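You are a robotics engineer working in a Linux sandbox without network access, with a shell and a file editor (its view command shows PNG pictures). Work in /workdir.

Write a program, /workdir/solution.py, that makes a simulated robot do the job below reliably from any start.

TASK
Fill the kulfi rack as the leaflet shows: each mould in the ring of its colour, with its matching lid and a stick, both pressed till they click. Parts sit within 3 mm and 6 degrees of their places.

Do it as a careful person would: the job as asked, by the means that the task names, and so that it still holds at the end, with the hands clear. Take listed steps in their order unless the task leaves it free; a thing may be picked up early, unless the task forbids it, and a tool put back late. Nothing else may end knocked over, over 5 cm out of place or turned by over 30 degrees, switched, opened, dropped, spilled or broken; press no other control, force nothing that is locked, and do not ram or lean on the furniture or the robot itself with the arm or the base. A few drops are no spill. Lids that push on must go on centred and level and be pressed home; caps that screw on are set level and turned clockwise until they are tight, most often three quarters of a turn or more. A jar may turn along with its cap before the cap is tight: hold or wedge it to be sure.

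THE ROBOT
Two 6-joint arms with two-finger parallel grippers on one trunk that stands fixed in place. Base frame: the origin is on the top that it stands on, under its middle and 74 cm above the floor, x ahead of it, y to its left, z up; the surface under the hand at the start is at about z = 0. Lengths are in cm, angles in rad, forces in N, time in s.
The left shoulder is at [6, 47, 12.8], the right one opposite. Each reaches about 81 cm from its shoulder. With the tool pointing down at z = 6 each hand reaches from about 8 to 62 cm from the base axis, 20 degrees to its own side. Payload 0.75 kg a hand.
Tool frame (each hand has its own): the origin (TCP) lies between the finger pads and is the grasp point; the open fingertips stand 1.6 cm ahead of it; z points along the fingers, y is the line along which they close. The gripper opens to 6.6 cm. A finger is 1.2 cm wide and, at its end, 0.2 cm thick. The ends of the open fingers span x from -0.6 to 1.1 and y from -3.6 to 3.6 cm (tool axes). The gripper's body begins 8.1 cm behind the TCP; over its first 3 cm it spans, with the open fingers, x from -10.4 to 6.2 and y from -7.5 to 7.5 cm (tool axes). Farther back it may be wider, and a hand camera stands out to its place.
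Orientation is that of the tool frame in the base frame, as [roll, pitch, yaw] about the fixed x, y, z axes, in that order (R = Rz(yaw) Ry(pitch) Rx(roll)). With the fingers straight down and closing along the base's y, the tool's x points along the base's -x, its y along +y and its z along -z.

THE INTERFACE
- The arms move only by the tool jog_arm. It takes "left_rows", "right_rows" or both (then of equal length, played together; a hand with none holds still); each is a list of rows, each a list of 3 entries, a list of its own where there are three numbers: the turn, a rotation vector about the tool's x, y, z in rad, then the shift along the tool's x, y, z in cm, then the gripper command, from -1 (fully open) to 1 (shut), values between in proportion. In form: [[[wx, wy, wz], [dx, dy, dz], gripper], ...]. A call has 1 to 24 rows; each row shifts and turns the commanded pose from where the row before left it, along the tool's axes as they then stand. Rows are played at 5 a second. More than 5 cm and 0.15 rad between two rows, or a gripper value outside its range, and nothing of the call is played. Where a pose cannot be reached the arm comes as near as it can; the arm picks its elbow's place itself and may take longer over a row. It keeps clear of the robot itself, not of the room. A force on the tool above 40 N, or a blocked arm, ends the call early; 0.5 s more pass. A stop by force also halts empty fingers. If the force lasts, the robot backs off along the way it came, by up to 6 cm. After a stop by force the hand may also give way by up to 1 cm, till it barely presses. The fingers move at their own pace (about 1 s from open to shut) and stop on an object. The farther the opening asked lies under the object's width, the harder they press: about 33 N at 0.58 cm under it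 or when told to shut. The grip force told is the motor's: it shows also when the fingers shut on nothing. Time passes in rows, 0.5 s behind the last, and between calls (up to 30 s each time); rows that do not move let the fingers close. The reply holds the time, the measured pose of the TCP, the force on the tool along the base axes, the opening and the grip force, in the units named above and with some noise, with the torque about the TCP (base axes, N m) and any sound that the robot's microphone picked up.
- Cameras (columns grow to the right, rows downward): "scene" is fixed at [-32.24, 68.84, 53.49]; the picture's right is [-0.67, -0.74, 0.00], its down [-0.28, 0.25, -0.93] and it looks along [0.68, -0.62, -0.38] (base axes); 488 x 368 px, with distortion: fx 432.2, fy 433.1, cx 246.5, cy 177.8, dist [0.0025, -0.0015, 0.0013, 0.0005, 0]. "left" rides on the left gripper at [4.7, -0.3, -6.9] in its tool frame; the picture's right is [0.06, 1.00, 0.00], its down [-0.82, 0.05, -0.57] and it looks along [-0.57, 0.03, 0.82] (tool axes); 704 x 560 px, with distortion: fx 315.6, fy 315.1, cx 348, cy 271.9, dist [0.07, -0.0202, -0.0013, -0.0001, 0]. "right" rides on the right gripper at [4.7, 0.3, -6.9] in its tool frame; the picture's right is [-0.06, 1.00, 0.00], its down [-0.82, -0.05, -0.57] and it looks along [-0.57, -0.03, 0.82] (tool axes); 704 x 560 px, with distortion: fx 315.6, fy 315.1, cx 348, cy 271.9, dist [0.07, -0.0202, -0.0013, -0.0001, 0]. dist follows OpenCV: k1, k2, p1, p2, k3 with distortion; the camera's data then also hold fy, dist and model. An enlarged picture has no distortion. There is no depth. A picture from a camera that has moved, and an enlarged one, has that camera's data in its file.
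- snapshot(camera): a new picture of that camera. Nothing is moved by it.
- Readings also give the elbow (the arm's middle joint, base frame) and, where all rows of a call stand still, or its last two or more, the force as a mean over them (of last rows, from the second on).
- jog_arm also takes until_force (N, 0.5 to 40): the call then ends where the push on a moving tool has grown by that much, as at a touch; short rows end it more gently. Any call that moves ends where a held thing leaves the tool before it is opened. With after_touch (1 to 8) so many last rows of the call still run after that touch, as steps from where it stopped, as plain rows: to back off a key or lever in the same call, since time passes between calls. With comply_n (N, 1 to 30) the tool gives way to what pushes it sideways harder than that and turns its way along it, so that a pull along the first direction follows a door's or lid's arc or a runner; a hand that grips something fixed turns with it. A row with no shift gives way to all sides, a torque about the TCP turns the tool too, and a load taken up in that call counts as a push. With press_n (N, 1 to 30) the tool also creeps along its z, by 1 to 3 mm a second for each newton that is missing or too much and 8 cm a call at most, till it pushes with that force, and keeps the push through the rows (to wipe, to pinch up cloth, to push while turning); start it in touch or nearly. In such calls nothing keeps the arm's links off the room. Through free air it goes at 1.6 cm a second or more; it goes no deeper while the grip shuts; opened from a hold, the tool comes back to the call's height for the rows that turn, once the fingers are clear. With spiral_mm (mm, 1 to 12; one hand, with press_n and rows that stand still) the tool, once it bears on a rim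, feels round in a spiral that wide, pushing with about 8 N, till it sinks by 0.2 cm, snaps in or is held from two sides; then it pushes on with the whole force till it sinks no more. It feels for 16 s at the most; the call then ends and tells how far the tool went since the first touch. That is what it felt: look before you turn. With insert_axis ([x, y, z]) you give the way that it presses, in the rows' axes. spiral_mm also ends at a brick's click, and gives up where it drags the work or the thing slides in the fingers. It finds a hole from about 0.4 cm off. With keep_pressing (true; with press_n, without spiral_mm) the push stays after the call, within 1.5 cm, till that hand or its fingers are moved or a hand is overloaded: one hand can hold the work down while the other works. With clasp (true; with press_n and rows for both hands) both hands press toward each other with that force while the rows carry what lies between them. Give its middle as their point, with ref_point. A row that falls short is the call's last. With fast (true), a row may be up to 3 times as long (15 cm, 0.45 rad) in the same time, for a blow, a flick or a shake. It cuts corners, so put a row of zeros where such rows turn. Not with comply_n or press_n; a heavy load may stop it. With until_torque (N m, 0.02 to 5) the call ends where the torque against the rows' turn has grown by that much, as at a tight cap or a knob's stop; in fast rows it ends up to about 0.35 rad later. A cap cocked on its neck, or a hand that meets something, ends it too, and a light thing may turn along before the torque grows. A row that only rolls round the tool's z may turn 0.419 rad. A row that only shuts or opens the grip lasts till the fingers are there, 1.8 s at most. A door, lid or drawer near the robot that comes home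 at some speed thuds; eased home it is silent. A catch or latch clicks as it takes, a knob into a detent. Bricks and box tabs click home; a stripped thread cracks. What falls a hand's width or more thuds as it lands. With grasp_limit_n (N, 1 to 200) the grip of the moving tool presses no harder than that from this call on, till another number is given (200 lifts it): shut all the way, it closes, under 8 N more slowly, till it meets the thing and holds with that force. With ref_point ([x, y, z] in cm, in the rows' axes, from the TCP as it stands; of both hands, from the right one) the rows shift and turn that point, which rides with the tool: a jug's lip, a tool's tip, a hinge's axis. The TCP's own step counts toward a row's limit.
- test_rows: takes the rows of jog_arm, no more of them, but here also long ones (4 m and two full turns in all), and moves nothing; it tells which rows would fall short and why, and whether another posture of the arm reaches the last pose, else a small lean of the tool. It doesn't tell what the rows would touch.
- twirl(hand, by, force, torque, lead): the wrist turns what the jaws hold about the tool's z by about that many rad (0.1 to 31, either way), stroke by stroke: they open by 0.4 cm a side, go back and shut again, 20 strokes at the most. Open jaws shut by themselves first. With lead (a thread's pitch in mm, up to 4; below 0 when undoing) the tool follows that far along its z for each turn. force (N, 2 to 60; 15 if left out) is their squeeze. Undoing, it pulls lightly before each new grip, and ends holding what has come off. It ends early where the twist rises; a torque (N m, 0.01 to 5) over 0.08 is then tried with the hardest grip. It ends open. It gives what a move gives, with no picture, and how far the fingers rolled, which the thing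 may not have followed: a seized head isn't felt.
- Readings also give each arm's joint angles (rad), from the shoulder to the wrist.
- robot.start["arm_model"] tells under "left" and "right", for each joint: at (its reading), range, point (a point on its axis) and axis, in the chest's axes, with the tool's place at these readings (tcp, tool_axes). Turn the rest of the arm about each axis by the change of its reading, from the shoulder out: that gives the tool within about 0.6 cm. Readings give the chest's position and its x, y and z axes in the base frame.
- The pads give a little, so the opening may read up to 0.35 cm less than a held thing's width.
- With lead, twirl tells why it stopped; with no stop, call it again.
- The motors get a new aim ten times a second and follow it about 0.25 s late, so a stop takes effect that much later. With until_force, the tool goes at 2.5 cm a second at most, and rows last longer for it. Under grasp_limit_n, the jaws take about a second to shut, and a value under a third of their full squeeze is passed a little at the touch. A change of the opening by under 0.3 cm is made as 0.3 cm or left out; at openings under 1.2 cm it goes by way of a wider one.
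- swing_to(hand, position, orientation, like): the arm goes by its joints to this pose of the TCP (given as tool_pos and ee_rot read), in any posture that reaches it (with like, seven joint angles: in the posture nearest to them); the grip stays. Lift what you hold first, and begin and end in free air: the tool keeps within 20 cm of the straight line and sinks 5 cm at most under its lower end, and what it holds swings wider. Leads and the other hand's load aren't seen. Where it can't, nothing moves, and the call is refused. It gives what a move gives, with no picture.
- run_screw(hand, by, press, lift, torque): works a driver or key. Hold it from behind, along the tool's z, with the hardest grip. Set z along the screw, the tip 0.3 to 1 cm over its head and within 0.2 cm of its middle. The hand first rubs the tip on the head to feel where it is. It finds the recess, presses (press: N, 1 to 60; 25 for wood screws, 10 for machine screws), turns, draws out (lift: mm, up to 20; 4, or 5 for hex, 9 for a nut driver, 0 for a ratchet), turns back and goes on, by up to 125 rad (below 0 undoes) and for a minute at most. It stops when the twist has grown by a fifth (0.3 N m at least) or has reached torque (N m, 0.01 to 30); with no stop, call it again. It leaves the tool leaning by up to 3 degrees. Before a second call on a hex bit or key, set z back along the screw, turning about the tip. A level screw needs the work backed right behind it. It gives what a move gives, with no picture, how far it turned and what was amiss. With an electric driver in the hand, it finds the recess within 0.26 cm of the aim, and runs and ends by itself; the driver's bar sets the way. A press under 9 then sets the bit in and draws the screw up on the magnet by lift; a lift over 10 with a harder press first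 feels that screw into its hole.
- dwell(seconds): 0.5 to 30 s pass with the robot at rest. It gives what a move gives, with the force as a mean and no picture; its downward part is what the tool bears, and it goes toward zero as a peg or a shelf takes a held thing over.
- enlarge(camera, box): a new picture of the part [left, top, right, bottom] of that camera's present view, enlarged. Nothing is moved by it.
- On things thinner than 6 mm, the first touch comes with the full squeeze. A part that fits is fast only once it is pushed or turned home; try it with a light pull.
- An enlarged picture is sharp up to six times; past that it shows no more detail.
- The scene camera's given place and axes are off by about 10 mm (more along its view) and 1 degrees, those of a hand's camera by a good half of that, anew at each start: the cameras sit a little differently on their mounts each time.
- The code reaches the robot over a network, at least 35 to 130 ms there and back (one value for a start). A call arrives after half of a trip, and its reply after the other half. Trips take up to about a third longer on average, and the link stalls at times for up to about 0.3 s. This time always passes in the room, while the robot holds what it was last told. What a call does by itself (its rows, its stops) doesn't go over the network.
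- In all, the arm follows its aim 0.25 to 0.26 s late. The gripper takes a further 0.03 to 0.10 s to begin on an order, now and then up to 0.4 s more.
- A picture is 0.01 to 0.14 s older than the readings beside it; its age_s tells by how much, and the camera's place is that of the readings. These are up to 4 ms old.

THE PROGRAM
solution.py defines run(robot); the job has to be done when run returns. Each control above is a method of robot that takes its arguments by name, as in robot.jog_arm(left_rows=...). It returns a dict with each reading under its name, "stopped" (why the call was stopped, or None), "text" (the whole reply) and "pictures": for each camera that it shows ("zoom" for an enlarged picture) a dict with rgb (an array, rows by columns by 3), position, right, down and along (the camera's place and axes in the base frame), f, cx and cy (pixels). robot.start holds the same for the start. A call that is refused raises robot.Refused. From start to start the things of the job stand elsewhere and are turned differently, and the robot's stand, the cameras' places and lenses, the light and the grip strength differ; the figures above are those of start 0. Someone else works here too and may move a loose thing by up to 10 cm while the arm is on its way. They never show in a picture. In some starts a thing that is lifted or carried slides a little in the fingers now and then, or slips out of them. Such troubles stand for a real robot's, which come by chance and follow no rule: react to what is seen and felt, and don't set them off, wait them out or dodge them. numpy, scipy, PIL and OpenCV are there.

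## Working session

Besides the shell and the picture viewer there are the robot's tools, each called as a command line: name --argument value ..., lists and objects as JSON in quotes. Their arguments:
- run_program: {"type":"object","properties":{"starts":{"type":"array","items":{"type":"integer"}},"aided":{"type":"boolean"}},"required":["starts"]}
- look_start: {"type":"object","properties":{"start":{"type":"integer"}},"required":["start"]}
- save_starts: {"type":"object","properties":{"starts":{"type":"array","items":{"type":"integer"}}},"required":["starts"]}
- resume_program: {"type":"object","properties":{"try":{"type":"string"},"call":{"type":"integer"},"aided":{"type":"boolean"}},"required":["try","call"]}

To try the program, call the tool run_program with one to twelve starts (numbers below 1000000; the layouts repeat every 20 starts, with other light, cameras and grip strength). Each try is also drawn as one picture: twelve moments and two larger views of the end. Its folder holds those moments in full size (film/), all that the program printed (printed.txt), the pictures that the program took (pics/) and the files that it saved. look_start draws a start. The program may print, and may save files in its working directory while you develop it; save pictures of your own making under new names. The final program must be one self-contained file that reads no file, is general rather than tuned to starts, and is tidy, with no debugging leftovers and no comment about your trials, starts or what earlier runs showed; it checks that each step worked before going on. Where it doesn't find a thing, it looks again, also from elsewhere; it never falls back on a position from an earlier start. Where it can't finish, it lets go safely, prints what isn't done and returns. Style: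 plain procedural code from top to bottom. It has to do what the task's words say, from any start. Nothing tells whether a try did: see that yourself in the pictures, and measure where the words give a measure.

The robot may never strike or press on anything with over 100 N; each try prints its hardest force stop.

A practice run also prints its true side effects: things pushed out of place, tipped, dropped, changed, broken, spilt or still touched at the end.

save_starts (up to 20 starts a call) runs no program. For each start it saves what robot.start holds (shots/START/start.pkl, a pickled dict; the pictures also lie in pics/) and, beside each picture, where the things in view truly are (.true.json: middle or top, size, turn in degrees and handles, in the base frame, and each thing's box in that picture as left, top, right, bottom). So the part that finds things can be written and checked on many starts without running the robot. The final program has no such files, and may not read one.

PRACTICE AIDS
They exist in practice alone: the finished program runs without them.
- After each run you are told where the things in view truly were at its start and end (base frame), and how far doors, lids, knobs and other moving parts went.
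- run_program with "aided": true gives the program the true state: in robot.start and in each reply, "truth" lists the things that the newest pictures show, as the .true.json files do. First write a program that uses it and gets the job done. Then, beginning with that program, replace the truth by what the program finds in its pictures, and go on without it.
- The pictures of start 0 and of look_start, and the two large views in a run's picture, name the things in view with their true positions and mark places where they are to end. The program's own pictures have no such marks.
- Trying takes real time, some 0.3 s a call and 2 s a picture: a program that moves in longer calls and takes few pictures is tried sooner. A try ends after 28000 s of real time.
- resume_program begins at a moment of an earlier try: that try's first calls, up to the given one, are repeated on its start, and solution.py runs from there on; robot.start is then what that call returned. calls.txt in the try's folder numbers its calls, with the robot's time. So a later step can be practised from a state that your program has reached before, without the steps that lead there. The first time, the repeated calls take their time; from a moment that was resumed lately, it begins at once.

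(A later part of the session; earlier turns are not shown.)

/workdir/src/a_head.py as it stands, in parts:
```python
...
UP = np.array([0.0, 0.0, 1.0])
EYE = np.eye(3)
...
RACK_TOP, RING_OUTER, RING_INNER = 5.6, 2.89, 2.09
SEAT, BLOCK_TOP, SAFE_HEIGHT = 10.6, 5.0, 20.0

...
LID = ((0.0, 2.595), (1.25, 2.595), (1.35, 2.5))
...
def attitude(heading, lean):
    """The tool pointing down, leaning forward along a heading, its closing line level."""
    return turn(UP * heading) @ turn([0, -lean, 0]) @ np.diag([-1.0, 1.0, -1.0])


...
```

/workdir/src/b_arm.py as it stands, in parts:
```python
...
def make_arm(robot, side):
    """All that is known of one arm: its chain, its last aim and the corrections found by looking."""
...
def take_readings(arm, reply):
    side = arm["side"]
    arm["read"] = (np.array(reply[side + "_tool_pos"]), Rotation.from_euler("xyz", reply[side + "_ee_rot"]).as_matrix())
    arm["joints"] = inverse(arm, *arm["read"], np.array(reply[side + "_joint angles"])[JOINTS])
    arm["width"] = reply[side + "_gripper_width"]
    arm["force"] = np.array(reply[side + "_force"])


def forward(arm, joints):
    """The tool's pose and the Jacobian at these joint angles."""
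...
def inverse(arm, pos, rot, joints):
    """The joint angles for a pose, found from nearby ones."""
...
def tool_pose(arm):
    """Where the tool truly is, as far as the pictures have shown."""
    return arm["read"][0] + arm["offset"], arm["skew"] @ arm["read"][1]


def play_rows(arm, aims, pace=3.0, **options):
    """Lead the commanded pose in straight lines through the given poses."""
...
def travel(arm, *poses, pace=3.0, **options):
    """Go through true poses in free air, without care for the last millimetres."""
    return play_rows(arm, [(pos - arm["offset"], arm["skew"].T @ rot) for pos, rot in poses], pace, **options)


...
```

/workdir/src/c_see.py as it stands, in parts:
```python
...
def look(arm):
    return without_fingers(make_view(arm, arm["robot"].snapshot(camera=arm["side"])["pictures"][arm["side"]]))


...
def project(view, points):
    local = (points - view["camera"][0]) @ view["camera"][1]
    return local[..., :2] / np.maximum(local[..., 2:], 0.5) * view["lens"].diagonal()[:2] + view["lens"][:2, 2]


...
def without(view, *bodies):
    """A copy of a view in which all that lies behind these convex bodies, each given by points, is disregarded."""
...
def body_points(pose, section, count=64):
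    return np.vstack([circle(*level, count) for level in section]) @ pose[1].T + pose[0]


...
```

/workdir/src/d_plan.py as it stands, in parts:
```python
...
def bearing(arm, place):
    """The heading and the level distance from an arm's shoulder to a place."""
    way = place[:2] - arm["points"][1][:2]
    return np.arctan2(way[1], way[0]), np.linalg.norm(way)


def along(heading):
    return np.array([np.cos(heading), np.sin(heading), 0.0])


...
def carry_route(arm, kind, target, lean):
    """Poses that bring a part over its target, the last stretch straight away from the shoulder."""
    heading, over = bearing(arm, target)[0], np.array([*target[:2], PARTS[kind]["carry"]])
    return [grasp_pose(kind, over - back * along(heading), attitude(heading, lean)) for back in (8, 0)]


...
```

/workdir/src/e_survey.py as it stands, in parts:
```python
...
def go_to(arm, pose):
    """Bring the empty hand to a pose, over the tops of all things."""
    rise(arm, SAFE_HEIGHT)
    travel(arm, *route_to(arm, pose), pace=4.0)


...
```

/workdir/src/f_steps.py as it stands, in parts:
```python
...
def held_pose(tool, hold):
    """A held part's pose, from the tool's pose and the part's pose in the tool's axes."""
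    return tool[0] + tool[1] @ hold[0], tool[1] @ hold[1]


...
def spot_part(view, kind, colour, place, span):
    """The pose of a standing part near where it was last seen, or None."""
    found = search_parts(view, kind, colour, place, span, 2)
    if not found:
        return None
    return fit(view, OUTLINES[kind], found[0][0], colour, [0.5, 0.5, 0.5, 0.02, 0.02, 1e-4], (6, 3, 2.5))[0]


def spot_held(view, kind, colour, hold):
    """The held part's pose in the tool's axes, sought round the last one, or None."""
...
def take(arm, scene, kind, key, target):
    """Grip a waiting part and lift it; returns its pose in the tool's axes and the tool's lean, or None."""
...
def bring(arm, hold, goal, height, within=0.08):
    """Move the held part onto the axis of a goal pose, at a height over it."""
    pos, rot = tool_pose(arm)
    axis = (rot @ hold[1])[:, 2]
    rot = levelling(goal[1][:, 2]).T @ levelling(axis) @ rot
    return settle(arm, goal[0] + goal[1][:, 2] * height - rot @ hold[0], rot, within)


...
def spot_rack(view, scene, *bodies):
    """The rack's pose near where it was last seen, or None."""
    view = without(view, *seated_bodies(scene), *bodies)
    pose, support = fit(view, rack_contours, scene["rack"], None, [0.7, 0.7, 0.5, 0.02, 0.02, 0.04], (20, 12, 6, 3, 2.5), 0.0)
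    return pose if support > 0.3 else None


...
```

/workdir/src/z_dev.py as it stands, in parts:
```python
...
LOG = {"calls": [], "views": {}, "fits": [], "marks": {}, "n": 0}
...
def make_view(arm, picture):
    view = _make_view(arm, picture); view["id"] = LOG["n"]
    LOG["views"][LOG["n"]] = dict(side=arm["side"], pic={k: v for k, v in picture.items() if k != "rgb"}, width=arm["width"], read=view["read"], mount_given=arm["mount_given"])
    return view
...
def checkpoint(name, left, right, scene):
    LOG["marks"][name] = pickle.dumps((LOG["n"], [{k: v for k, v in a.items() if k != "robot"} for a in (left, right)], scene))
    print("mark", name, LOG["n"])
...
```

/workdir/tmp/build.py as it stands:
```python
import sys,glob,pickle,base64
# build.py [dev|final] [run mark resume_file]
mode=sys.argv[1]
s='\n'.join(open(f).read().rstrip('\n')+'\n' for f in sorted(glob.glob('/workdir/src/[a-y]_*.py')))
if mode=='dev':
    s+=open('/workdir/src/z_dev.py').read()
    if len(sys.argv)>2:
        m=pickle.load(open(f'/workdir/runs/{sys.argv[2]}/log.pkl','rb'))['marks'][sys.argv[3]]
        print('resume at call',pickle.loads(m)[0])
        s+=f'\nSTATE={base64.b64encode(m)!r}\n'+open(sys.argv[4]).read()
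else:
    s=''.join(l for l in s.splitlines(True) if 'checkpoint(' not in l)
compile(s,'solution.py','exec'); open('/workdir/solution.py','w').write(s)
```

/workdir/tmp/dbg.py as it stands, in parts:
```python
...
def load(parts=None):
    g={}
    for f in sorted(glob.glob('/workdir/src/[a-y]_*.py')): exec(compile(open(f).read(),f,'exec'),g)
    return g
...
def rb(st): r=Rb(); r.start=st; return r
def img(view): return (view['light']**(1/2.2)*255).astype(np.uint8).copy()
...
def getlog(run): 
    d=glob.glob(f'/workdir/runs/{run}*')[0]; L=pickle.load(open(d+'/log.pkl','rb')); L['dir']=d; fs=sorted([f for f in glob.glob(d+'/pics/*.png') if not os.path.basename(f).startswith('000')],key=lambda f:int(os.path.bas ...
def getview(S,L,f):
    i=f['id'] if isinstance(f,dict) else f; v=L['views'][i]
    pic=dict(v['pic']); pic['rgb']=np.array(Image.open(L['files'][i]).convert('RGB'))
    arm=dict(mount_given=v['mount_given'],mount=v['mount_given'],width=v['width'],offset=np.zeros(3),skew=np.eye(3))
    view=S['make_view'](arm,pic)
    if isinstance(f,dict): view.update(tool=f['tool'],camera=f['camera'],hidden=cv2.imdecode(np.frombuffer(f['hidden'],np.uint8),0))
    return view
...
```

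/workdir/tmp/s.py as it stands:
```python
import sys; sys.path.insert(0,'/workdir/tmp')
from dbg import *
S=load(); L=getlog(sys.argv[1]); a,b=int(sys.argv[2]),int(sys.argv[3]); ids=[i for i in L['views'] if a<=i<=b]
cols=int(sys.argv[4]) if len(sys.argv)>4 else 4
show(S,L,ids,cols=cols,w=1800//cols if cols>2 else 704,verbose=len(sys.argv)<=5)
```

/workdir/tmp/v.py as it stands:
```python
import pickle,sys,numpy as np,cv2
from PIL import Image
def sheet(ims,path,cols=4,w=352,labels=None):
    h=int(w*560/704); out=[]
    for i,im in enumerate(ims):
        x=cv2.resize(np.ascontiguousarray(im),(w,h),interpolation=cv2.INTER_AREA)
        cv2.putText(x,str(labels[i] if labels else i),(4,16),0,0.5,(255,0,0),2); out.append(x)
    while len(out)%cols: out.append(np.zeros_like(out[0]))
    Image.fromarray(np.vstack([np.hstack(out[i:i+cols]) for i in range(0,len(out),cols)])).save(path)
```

resume_program --try "008_start1" --call 56

```text
start 1: the program ran to its end; ended at 232 s after 185 calls; force stops 0; side effects: none; picture: runs/009_start1/film.png
truly, at the start (base frame, cm): kulfi rack middle [38.3, 6.9, 2.8], turned -17.0 degrees; pink kulfi mould middle [25.3, 30.7, 5.3], turned -91.0 degrees; yellow kulfi mould middle [38.6, 40.9, 5.3], turned -91.0 degrees; green kulfi mould middle [42.3, 30.3, 5.3], turned -91.0 degrees; orange kulfi mould middle [33.8, 30.5, 5.3], turned -91.0 degrees; blue kulfi mould middle [29.6, 41.1, 5.3], turned -91.0 degrees; pink mould lid middle [38.8, -16.2, 1.2], turned -94.0 degrees; kulfi stick middle [24.3, -22.2, 4.9], turned -94.0 degrees; yellow mould lid middle [25.9, -9.0, 1.2], turned -94.0 degrees; kulfi stick middle [29.1, -22.5, 4.9], turned -94.0 degrees; green mould lid middle [29.8, -15.6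, 1.2], turned -94.0 degrees; kulfi stick middle [33.9, -22.8, 4.9], turned -94.0 degrees; orange mould lid middle [43.5, -10.0, 1.2], turned -94.0 degrees; kulfi stick middle [38.6, -23.1, 4.9], turned -94.0 degrees; blue mould lid middle [34.7, -9.5, 1.2], turned -94.0 degrees; kulfi stick middle [43.4, -23.4, 4.9], turned -94.0 degrees
truly, at the end (base frame, cm): kulfi rack middle [38.3, 6.9, 2.8], turned -17.0 degrees; pink kulfi mould middle [32.0, 12.2, 5.8], turned -102.0 degrees; yellow kulfi mould middle [39.3, 10.0, 5.8], turned -127.0 degrees; green kulfi mould middle [46.6, 7.8, 5.8], turned -110.0 degrees; orange kulfi mould middle [33.7, 4.9, 5.8], turned -116.0 degrees; blue kulfi mould middle [41.1, 2.7, 5.8], turned -127.0 degrees; pink mould lid middle [38.8, -16.2, 1.2], turned -94.0 degrees; kulfi stick middle [24.3, -22.2, 4.9], turned -94.0 degrees; yellow mould lid middle [25.9, -9.0, 1.2], turned -94.0 degrees; kulfi stick middle [29.1, -22.5, 4.9], turned -94.0 degrees; green mould lid middle [29.8, -15.6, 1.2], turned -94.0 degrees; kulfi stick middle [33.9, -22.8, 4.9], turned -94.0 degrees; orange mould lid middle [43.5, -10.0, 1.2], turned -94.0 degrees; kulfi stick middle [38.6, -23.1, 4.9], turned -94.0 degrees; blue mould lid middle [34.7, -9.5, 1.2], turned -94.0 degrees; kulfi stick middle [43.4, -23.4, 4.9], turned -94.0 degrees
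green [ 0.12 -0.02  4.95]
yellow [ 0.04 -0.05  4.95]
pink [ 0.   -0.03  4.96]
blue None
orange [0.03 0.05 4.95]
mark moulds 241
cpu 4 calls 241
```

```bash
cd /workdir; python3 - <<'E'
s=open('tmp/dbg.py').read()
s=s.replace("L['files']=dict(zip(list(L['views'])[::-1],fs[::-1]));","L['files']=dict(zip(list(L['views'])[::-1],fs[::-1])); L['views']={k:v for k,v in L['views'].items() if v};")
open('tmp/dbg.py','w').write(s)
import sys; sys.path.insert(0,'tmp')
from dbg import *
L=getlog('009'); Image.fromarray(L['zoom']['rgb']).save('tmp/b.png')
print([(i,f['by']) for i in L['views'] for f in [f for f in L['fits'] if f['id']==i][:1]])
E
head -3 runs/009_start1/calls.txt; tail -2 runs/009_start1/calls.txt;  python3 tmp/s.py 009 180 241 | grep -v search
```

```text
[(59, 'search_parts'), (61, 'search_parts'), (65, 'search_parts'), (70, 'spot_held'), (72, 'spot_held'), (75, 'spot_held'), (78, 'spot_held'), (88, 'search_parts'), (92, 'search_parts'), (96, 'search_parts'), (99, 'search_parts'), (105, 'spot_held'), (107, 'spot_held'), (111, 'spot_held'), (113, 'spot_held'), (121, 'search_parts'), (131, 'search_parts'), (134, 'search_parts'), (138, 'search_parts'), (143, 'spot_held'), (145, 'spot_held'), (150, 'spot_held'), (154, 'spot_held'), (165, 'search_parts'), (169, 'search_parts'), (172, 'search_parts'), (175, 'search_parts'), (180, 'spot_held'), (182, 'spot_held'), (186, 'spot_held'), (192, 'spot_held'), (203, 'search_parts'), (207, 'search_parts'), (210, 'search_parts'), (216, 'search_parts'), (222, 'spot_held'), (224, 'spot_held'), (228, 'spot_held'), (231, 'spot_held'), (239, 'search_parts')]
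1 2.4 s jog_arm
2 5.0 s jog_arm
3 6.1 s dwell
240 229.5 s jog_arm
241 232.3 s jog_arm
180 spot_held mould blue [29.01 41.25 22.4 ] [1.09 1.17] 0.83
182 spot_held mould blue [40.77  2.68 23.15] [ 0.69 -0.03] 0.87
182 spot_rack rack_ None [37.87  6.5   5.69] [0.21 0.15] 0.24
186 spot_held seate blue [40.94  2.59 17.14] [0.39 0.21] 0.86
186 spot_rack rack_ None [37.96  6.64  5.7 ] [0.46 0.34] 0.29
192 spot_held seate blue [40.86  2.68 13.49] [0.88 0.08] 0.88
192 spot_rack rack_ None [38.08  6.69  5.68] [0.87 0.75] 0.29
203 spot_part seate blue [40.92  2.55 10.64] [1.35 1.16] 0.89
203 spot_rack rack_ None [38.06  6.67  5.67] [0.85 0.73] 0.26
207 spot_part mould orange [33.78 30.39 10.09] [0.38 0.03] 0.9
210 spot_part mould orange [33.76 30.4  10.12] [ 0.32 -0.14] 0.9
216 spot_part mould orange [33.77 30.39 10.14] [ 0.34 -0.12] 0.87
222 spot_held mould orange [33.35 30.57 22.57] [ 1.06 -0.57] 0.84
224 spot_held mould orange [33.37  5.02 23.29] [ 0.19 -0.28] 0.92
224 spot_rack rack_ None [38.13  6.7   5.63] [0.21 0.14] 0.55
228 spot_held seate orange [33.54  4.73 17.26] [0.32 0.08] 0.84
228 spot_rack rack_ None [38.14  6.77  5.63] [0.32 0.01] 0.46
231 spot_held seate orange [33.65  4.78 13.81] [-0.06  0.53] 0.9
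231 spot_rack rack_ None [38.19  6.79  5.6 ] [ 0.31 -0.06] 0.37
239 spot_part seate orange [33.65  4.76 10.58] [0.1  0.38] 0.92
239 spot_rack rack_ None [38.19  6.79  5.62] [ 0.16 -0.02] 0.4
```

View /workdir/tmp/b.png

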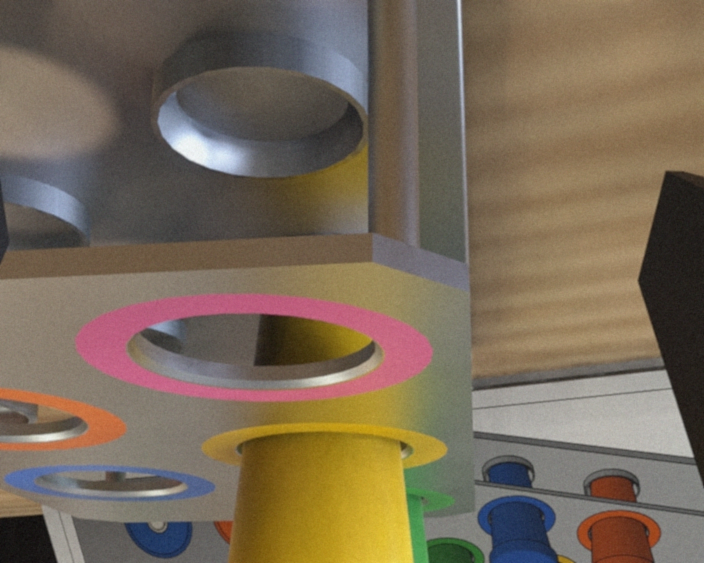

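View /workdir/tmp/a.png

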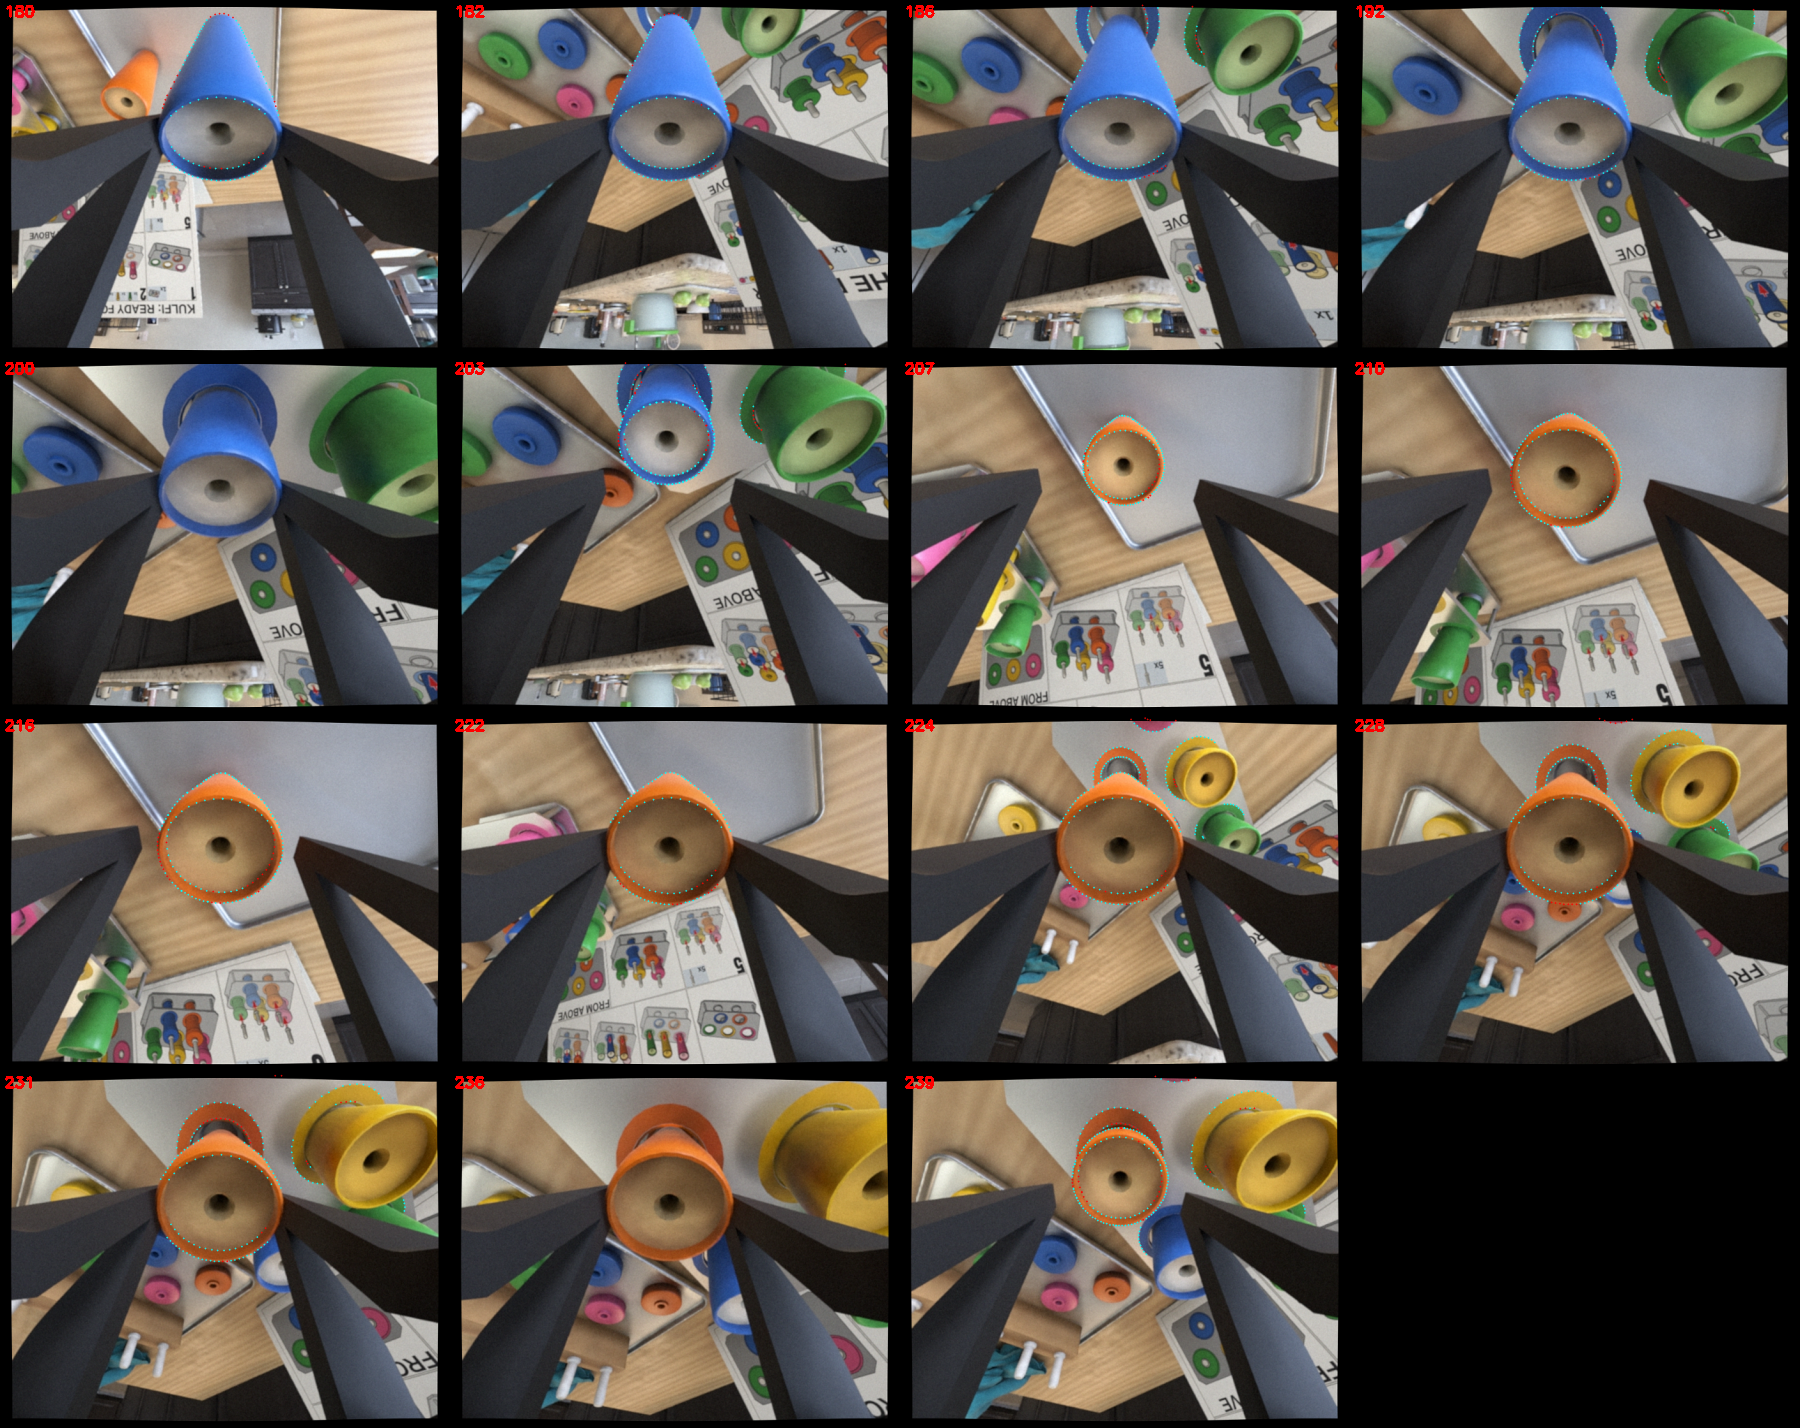

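```bash
cd /workdir; sed -i 's/SAFE_HEIGHT = 10.6/SAFE_HEIGHT = 10.55/' src/a_head.py; sed -i 's/return pose if support > 0.3 else None/return pose if support > 0.2 else None/' src/f_steps.py
cat >> src/z_dev.py <<'E'
def zoom(arm, point, half=110):
    v = look(arm); u = np.clip(project(v, point), [half, half * .8], [704 - half, 560 - half * .8])
    z = arm["robot"].enlarge(camera=arm["side"], box=[int(u[0] - half), int(u[1] - half * .8), int(u[0] + half), int(u[1] + half * .8)])
    return make_view(arm, z["pictures"]["zoom"])
def tell(tag, arm, r):
    print(tag, LOG["n"], tool_pose(arm)[0], "lag", arm["aim"][0] - arm["read"][0], "F", arm["force"].round(0), arm["width"], {k: v for k, v in r.items() if not k.startswith(("left", "right", "chest", "t", "pic")) and v})
E
cat > tmp/r2.py <<'E'
def resume(left, right, scene):
    colour = "green"; target = scene["mould"][colour]
    hold, lean = take(right, scene, "lid", colour, target)
    print("hold", hold[0], lean)
    travel(right, *carry_route(right, "lid", target, lean))
    h = bearing(left, target)[0]
    go_to(left, (target - along(h) * 11 + UP * 10, attitude(h, 0.9)))
    travel(left, (target - along(h) * 9 + UP * 4.5, attitude(h, 1.0)))
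    goal = (target, EYE)
    for height in (4.5, 1.5, 0.5):
        view = look(right)
        hold = spot_held(view, "lid", colour, hold) or hold
        seen = spot_part(without(view, body_points(held_pose(view["tool"], hold), LID)), "seated", colour, goal[0], 1.5)
        print("hold", hold[0], "seen", None if seen is None else seen[0])
        goal = seen or goal
        bring(right, hold, goal, height)
        zoom(left, goal[0] + UP * height, 90)
    look(right)
    checkpoint("lid0", left, right, scene)
    start = tool_pose(right)
    for k in range(1, 13):
        pos, rot = right["aim"]
        r = play_rows(right, [(pos - UP * 0.35, rot)]); tell("down", right, r)
        if k % 3 == 0: zoom(left, goal[0], 90)
    look(right)
E
python3 tmp/build.py dev 009_start1 moulds tmp/r2.py
```

```text
resume at call 241
```

resume_program --try "009_start1" --call 241

```text
start 1: the program ran to its end; ended at 281 s after 64 calls; force stops 0; side effects: kulfi lid green is still touched; picture: runs/010_start1/film.png
truly, at the start (base frame, cm): kulfi rack middle [38.3, 6.9, 2.8], turned -17.0 degrees; pink kulfi mould middle [25.3, 30.7, 5.3], turned -91.0 degrees; yellow kulfi mould middle [38.6, 40.9, 5.3], turned -91.0 degrees; green kulfi mould middle [42.3, 30.3, 5.3], turned -91.0 degrees; orange kulfi mould middle [33.8, 30.5, 5.3], turned -91.0 degrees; blue kulfi mould middle [29.6, 41.1, 5.3], turned -91.0 degrees; pink mould lid middle [38.8, -16.2, 1.2], turned -94.0 degrees; kulfi stick middle [24.3, -22.2, 4.9], turned -94.0 degrees; yellow mould lid middle [25.9, -9.0, 1.2], turned -94.0 degrees; kulfi stick middle [29.1, -22.5, 4.9], turned -94.0 degrees; green mould lid middle [29.8, -15.6, 1.2], turned -94.0 degrees; kulfi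 stick middle [33.9, -22.8, 4.9], turned -94.0 degrees; orange mould lid middle [43.5, -10.0, 1.2], turned -94.0 degrees; kulfi stick middle [38.6, -23.1, 4.9], turned -94.0 degrees; blue mould lid middle [34.7, -9.5, 1.2], turned -94.0 degrees; kulfi stick middle [43.4, -23.4, 4.9], turned -94.0 degrees
truly, at the end (base frame, cm): kulfi rack middle [38.3, 6.9, 2.8], turned -17.0 degrees; pink kulfi mould middle [32.0, 12.2, 5.8], turned -102.0 degrees; yellow kulfi mould middle [39.3, 10.0, 5.8], turned -127.0 degrees; green kulfi mould middle [46.6, 8.0, 5.8], turned -113.0 degrees; orange kulfi mould middle [33.7, 4.9, 5.8], turned -116.0 degrees; blue kulfi mould middle [41.1, 2.7, 5.8], turned -127.0 degrees; pink mould lid middle [38.8, -16.2, 1.2], turned -94.0 degrees; kulfi stick middle [24.3, -22.2, 4.9], turned -94.0 degrees; yellow mould lid middle [25.9, -9.0, 1.2], turned -94.0 degrees; kulfi stick middle [29.1, -22.5, 4.9], turned -94.0 degrees; green mould lid middle [46.8, 8.3, 10.7], turned 41.0 degrees; kulfi stick middle [33.9, -22.8, 4.9], turned -94.0 degrees; orange mould lid middle [43.5, -10.0, 1.2], turned -94.0 degrees; kulfi stick middle [38.6, -23.1, 4.9], turned -94.0 degrees; blue mould lid middle [34.7, -9.5, 1.2], turned -94.0 degrees; kulfi stick middle [43.4, -23.4, 4.9], turned -94.0 degrees
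hold [ 0.83 -0.    1.84] 0.6632251157578453
hold [ 0.84 -0.    1.85] seen [46.82  7.38 10.41]
hold [0.81 0.01 1.86] seen [46.8   7.4  10.41]
hold [ 0.84 -0.    1.85] seen [46.86  7.31 10.47]
mark lid0 284
down 285 [46.71  6.94 13.23] lag [-0.18  0.22  0.01] F [2. 2. 3.] 5.08 {}
down 286 [46.78  7.01 13.27] lag [-0.25  0.15 -0.38] F [3. 2. 3.] 5.08 {}
down 287 [46.79  7.02 12.95] lag [-0.26  0.14 -0.41] F [1. 2. 3.] 5.08 {}
down 290 [46.8   7.06 12.81] lag [-0.27  0.1  -0.62] F [2. 1. 3.] 5.08 {}
down 291 [46.81  7.07 12.44] lag [-0.28  0.09 -0.6 ] F [1. 1. 2.] 5.08 {}
down 292 [46.81  7.15 12.22] lag [-0.28  0.01 -0.73] F [-1. -3.  3.] 5.08 {}
down 295 [46.83  7.16 11.66] lag [-0.3   0.   -0.52] F [2. 2. 3.] 5.06 {}
down 296 [46.89  7.25 11.61] lag [-0.36 -0.09 -0.82] F [3. 2. 7.] 5.06 {}
down 297 [46.93  7.32 11.6 ] lag [-0.4  -0.16 -1.16] F [ 2.  3. 11.] 5.06 {}
down 300 [46.92  7.39 11.57] lag [-0.39 -0.23 -1.48] F [ 3.  4. 12.] 5.05 {}
down 301 [46.92  7.48 11.54] lag [-0.39 -0.32 -1.8 ] F [ 2.  5. 12.] 5.02 {}
down 302 [46.92  7.49 11.52] lag [-0.39 -0.33 -2.13] F [ 4.  5. 13.] 5.0 {}
cpu 1 calls 305
```

```bash
cd /workdir; python3 tmp/s.py 010 242 305 | grep -v search; python3 - <<'E'
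import pickle
L=pickle.load(open('runs/010_start1/log.pkl','rb'))
for n,name,k,r,w in L['calls']:
    if n in (295,297,302): print(n,r['text'][-420:])
E
```

```text
244 spot_part lid_c green [ 29.62 -15.97   0.03] [-0.57  0.45] 0.87
247 spot_part lid_c green [ 29.59 -15.95   0.08] [-0.64 -0.43] 0.96
251 spot_part lid_c green [ 29.59 -15.91   0.13] [-0.66 -0.32] 0.89
256 spot_held lid_c green [ 29.77 -16.16  12.89] [0.05 0.24] 0.88
260 spot_held lid_c green [46.44  7.73 14.  ] [1.4  0.38] 0.57
260 spot_held lid_c green [46.44  7.74 14.  ] [1.42 0.3 ] 0.61
260 spot_held lid_c green [46.44  7.74 14.  ] [1.43 0.2 ] 0.57
260 spot_held lid_c green [46.51  7.63 13.81] [-0.05  7.23] 0.24
260 spot_held lid_c green [46.44  7.74 14.  ] [1.39 0.27] 0.56
260 spot_held lid_c green [46.39  7.69 13.39] [5.45 4.31] 0.13
260 spot_part seate green [46.82  7.38 10.41] [ 0.79 -0.44] 0.73
268 spot_held lid_c green [46.87  7.44 15.69] [ 0.45 -1.38] 0.63
268 spot_held lid_c green [46.93  7.48 15.41] [3.34 2.13] 0.5
268 spot_held lid_c green [46.87  7.44 15.69] [ 0.42 -1.47] 0.61
268 spot_held lid_c green [46.92  7.48 15.42] [3.56 2.14] 0.51
268 spot_held lid_c green [46.87  7.44 15.69] [ 0.46 -1.64] 0.58
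268 spot_held lid_c green [46.91  7.48 14.89] [-2.32 -2.54] 0.14
268 spot_part seate green [46.8   7.4  10.41] [ 0.44 -0.47] 0.62
276 spot_held lid_c green [46.67  7.49 11.88] [0.76 0.06] 0.66
276 spot_part seate green [46.86  7.31 10.47] [ 0.45 -0.68] 0.63
295 4]
right_ee_rot: [3.082, 0.693, -2.265]
right_force: [2.2, 2.2, 2.9]
right_torque: [-0.16, 0.1, 0.01]
right_gripper_width: 5.06
right_finger_force: 32.7
right_joint angles: [0.915, 0.771, 0.0, 0.897, 0.051, 0.78, -0.007]
right_elbow: [21.41, -27.11, 30.21]
right joints allow a turn about the tool's z of: [2.967, -2.967]
chest position: [0.0, 0.01, 12.82]
chest axes: [[1.0, 0.0, 0.0], [0.0, 1.0, 0.0], [0.0, 0.0, 1.0]]
297 ht_ee_rot: [3.084, 0.709, -2.262]
right_force: [2.3, 2.8, 10.6]
right_torque: [-0.28, 0.1, 0.03]
right_gripper_width: 5.06
right_finger_force: 32.4
right_joint angles: [0.915, 0.771, 0.0, 0.904, 0.051, 0.759, -0.01]
right_elbow: [21.38, -27.0, 30.2]
right joints allow a turn about the tool's z of: [2.967, -2.967]
chest position: [0.0, 0.01, 12.82]
chest axes: [[1.0, 0.0, 0.0002], [0.0, 1.0, 0.0], [-0.0002, 0.0, 1.0]]
302 ht_ee_rot: [3.077, 0.728, -2.269]
right_force: [3.9, 5.3, 13.1]
right_torque: [-0.22, 0.2, 0.04]
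right_gripper_width: 5.0
right_finger_force: 30.8
right_joint angles: [0.916, 0.764, 0.0, 0.929, 0.052, 0.721, -0.009]
right_elbow: [21.3, -27.09, 30.3]
right joints allow a turn about the tool's z of: [2.967, -2.967]
chest position: [0.0, 0.01, 12.82]
chest axes: [[1.0, 0.0, 0.0002], [0.0, 1.0, 0.0], [-0.0002, 0.0, 1.0]]
```

View /workdir/tmp/a.png

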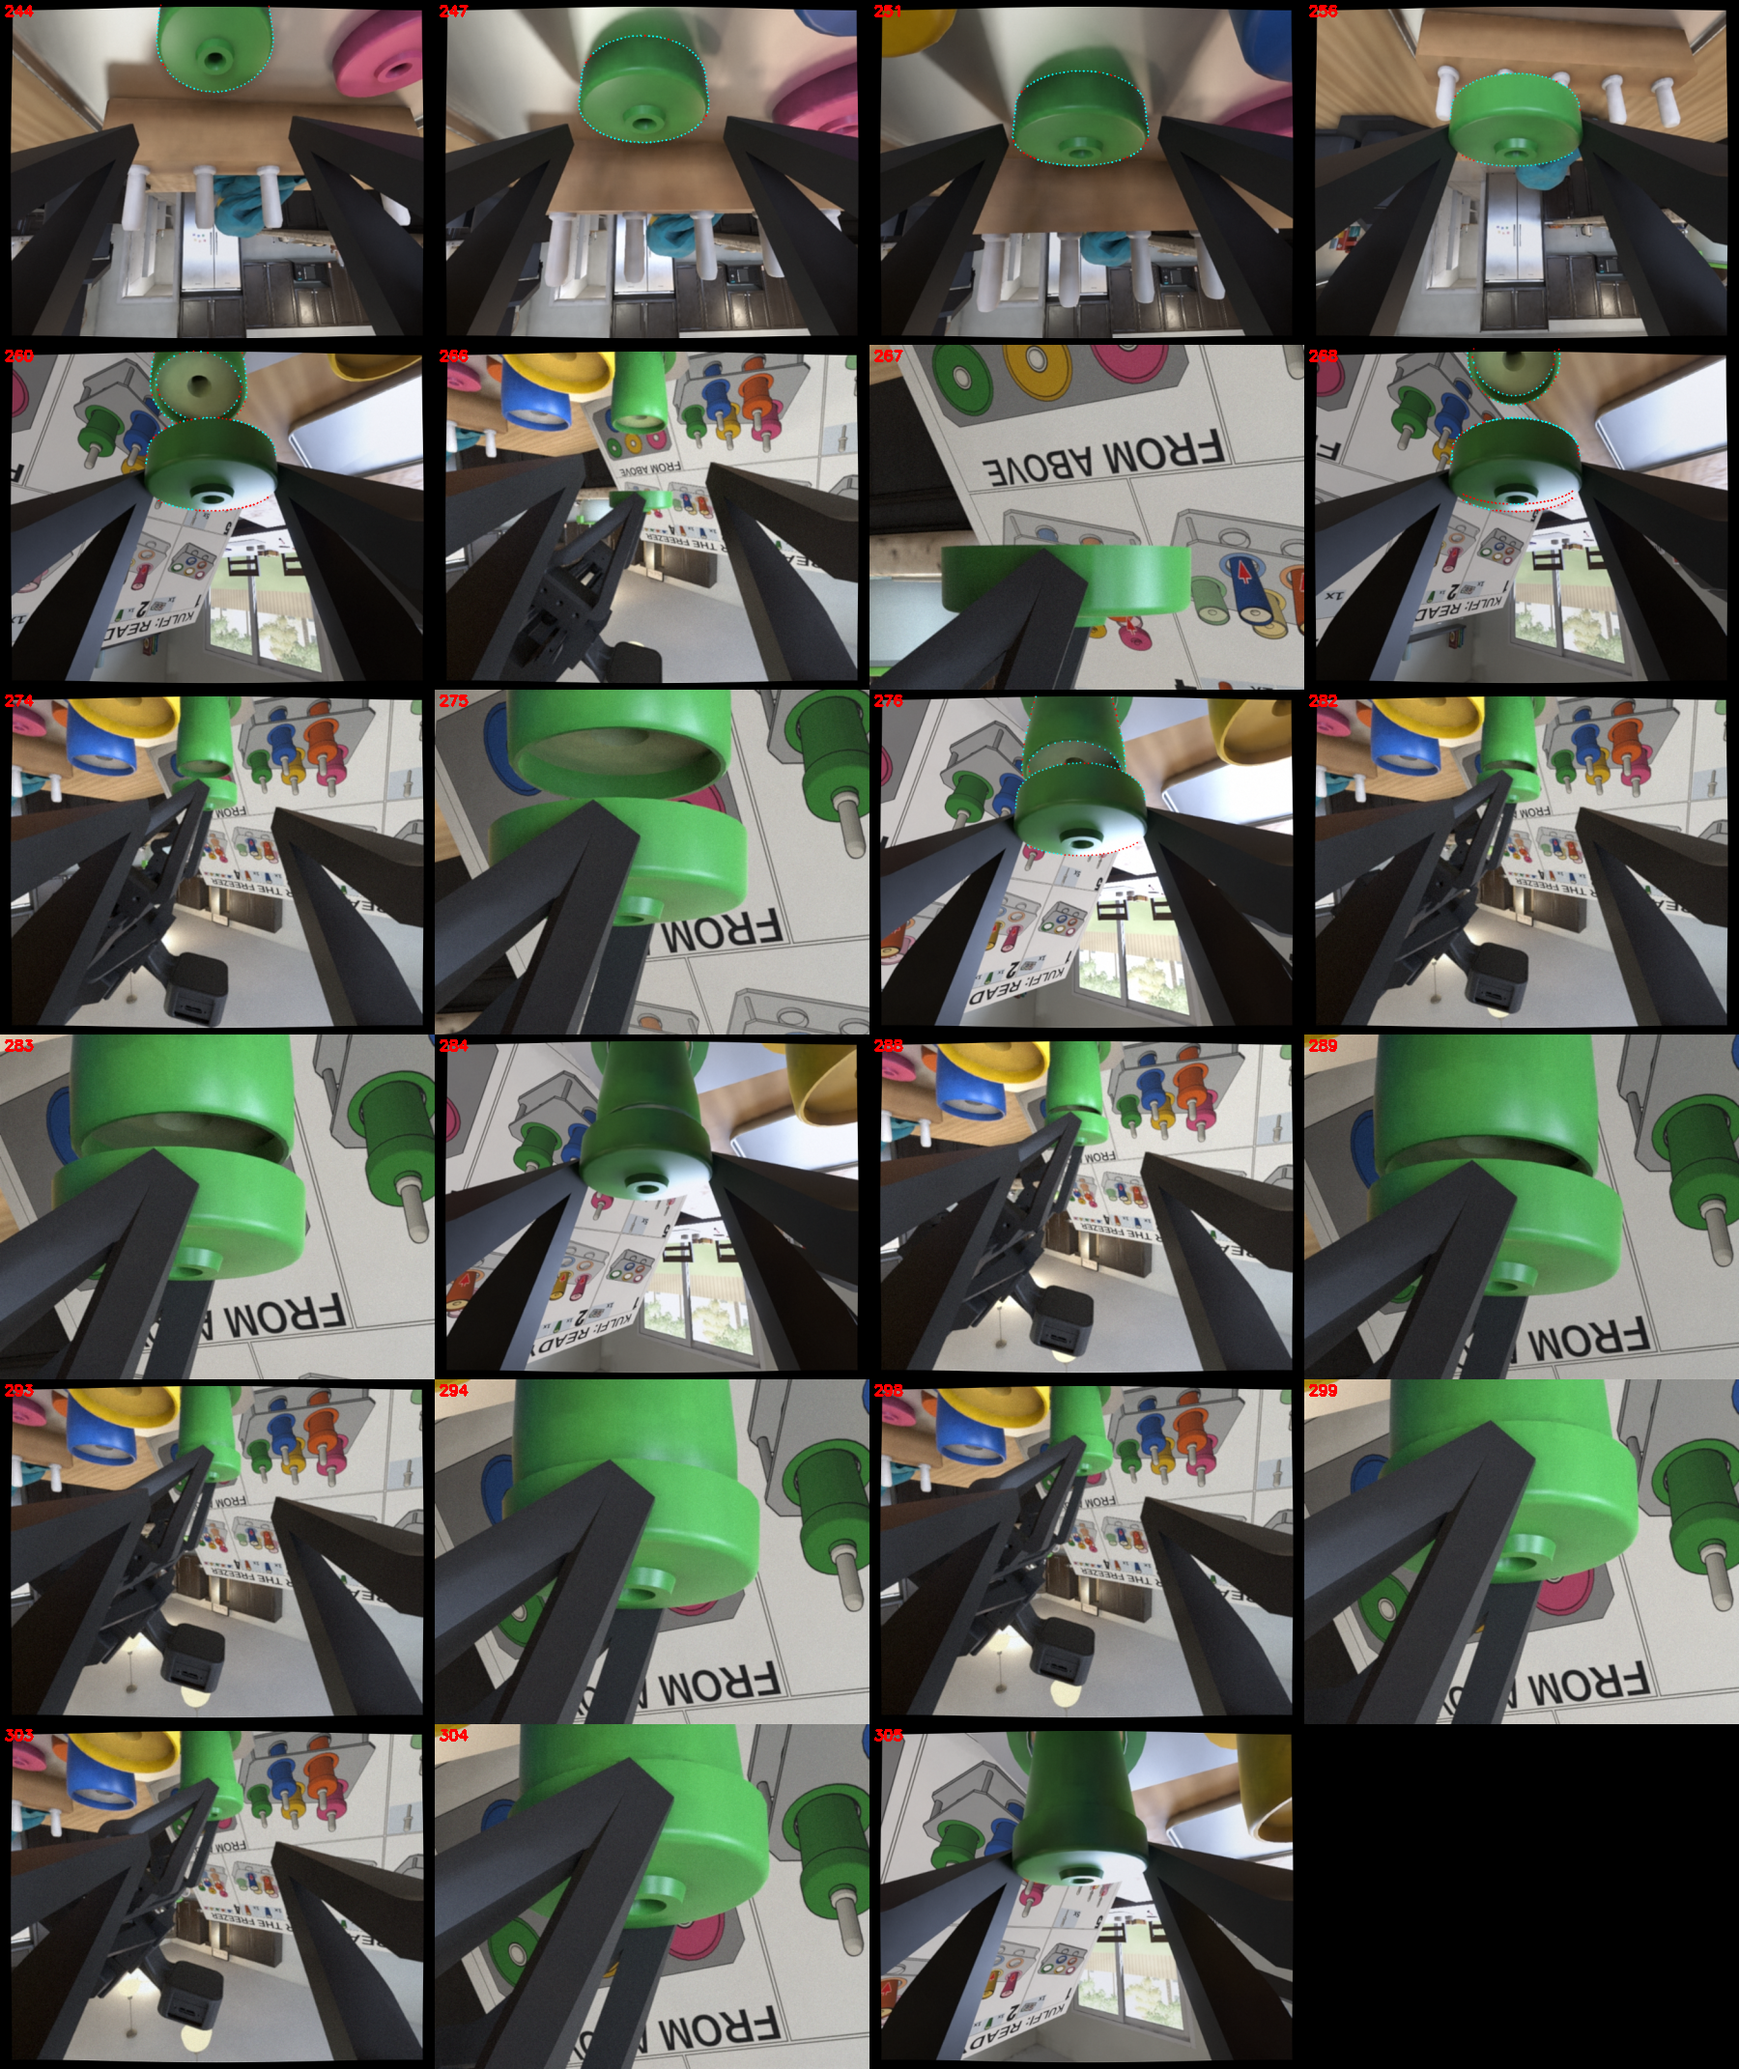

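```bash
cd /workdir; cat > tmp/t6.py <<'E'
import sys; sys.path.insert(0,'tmp')
from dbg import *
S=load(); globals().update(S)
for run in ('007_start8','004_start1'):
  d=pickle.load(open(f'runs/{run}/log.pkl','rb'))
  if not isinstance(d,tuple): continue
  st,log=d
  for h in ('left','right'):
    arm=make_arm(rb(st),h); X=[];Y=[]
    for l in log:
        if l.get('h')!=h or 'p' not in l or l['r']['stopped']: continue
        take_readings(arm,l['r']); lag=inverse(arm,l['p'],l['R'],arm['joints'])-arm['joints']; J=forward(arm,arm['joints'])[2]
        w=np.r_[l['r'][h+'_force'],np.array(l['r'][h+'_torque'])*100]; X.append(lag); Y.append(-J.T@w)
    X=np.array(X);Y=np.array(Y)
    if len(X)<5: continue
    print(run,h,len(X))
    for j in range(6):
        A=np.c_[X[:,j],np.ones(len(X))]; c=np.linalg.lstsq(A,Y[:,j],rcond=None)[0]; print(j,'k Ncm/rad',round(c[0]),'off',round(c[1]),'res',round(np.std(A@c-Y[:,j])),'range',round(np.ptp(Y[:,j])),round(np.ptp(X[:,j])*1000))
E
python3 tmp/t6.py; python3 - <<'E'
import sys; sys.path.insert(0,'/workdir/tmp')
from dbg import *
S=load(); L=getlog('010')
a=img(getview(S,L,267)); b=img(getview(S,L,275))
Image.fromarray(np.hstack([a,b])).save('/workdir/tmp/a.png')
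E
```

```text
007_start8 left 28
0 k Ncm/rad 881 off -9 res 19 range 77 30
1 k Ncm/rad 11906 off 213 res 237 range 1344 59
2 k Ncm/rad 6880 off 41 res 195 range 660 71
3 k Ncm/rad 1274 off -1 res 12 range 56 22
4 k Ncm/rad 234 off 0 res 127 range 440 54
5 k Ncm/rad 36 off 0 res 3 range 15 38
007_start8 right 34
0 k Ncm/rad 466 off -5 res 42 range 166 6
1 k Ncm/rad 14917 off 327 res 230 range 1430 71
2 k Ncm/rad 22989 off 195 res 131 range 711 34
3 k Ncm/rad 351 off -2 res 8 range 32 23
4 k Ncm/rad 1197 off 5 res 139 range 427 25
5 k Ncm/rad -514 off -2 res 5 range 18 16Traceback (most recent call last):
  File "/workdir/tmp/t6.py", line 5, in <module>
    d=pickle.load(open(f'runs/{run}/log.pkl','rb'))
                  ~~~~^^^^^^^^^^^^^^^^^^^^^^^^^^^^
FileNotFoundError: [Errno 2] No such file or directory: 'runs/004_start1/log.pkl'
```

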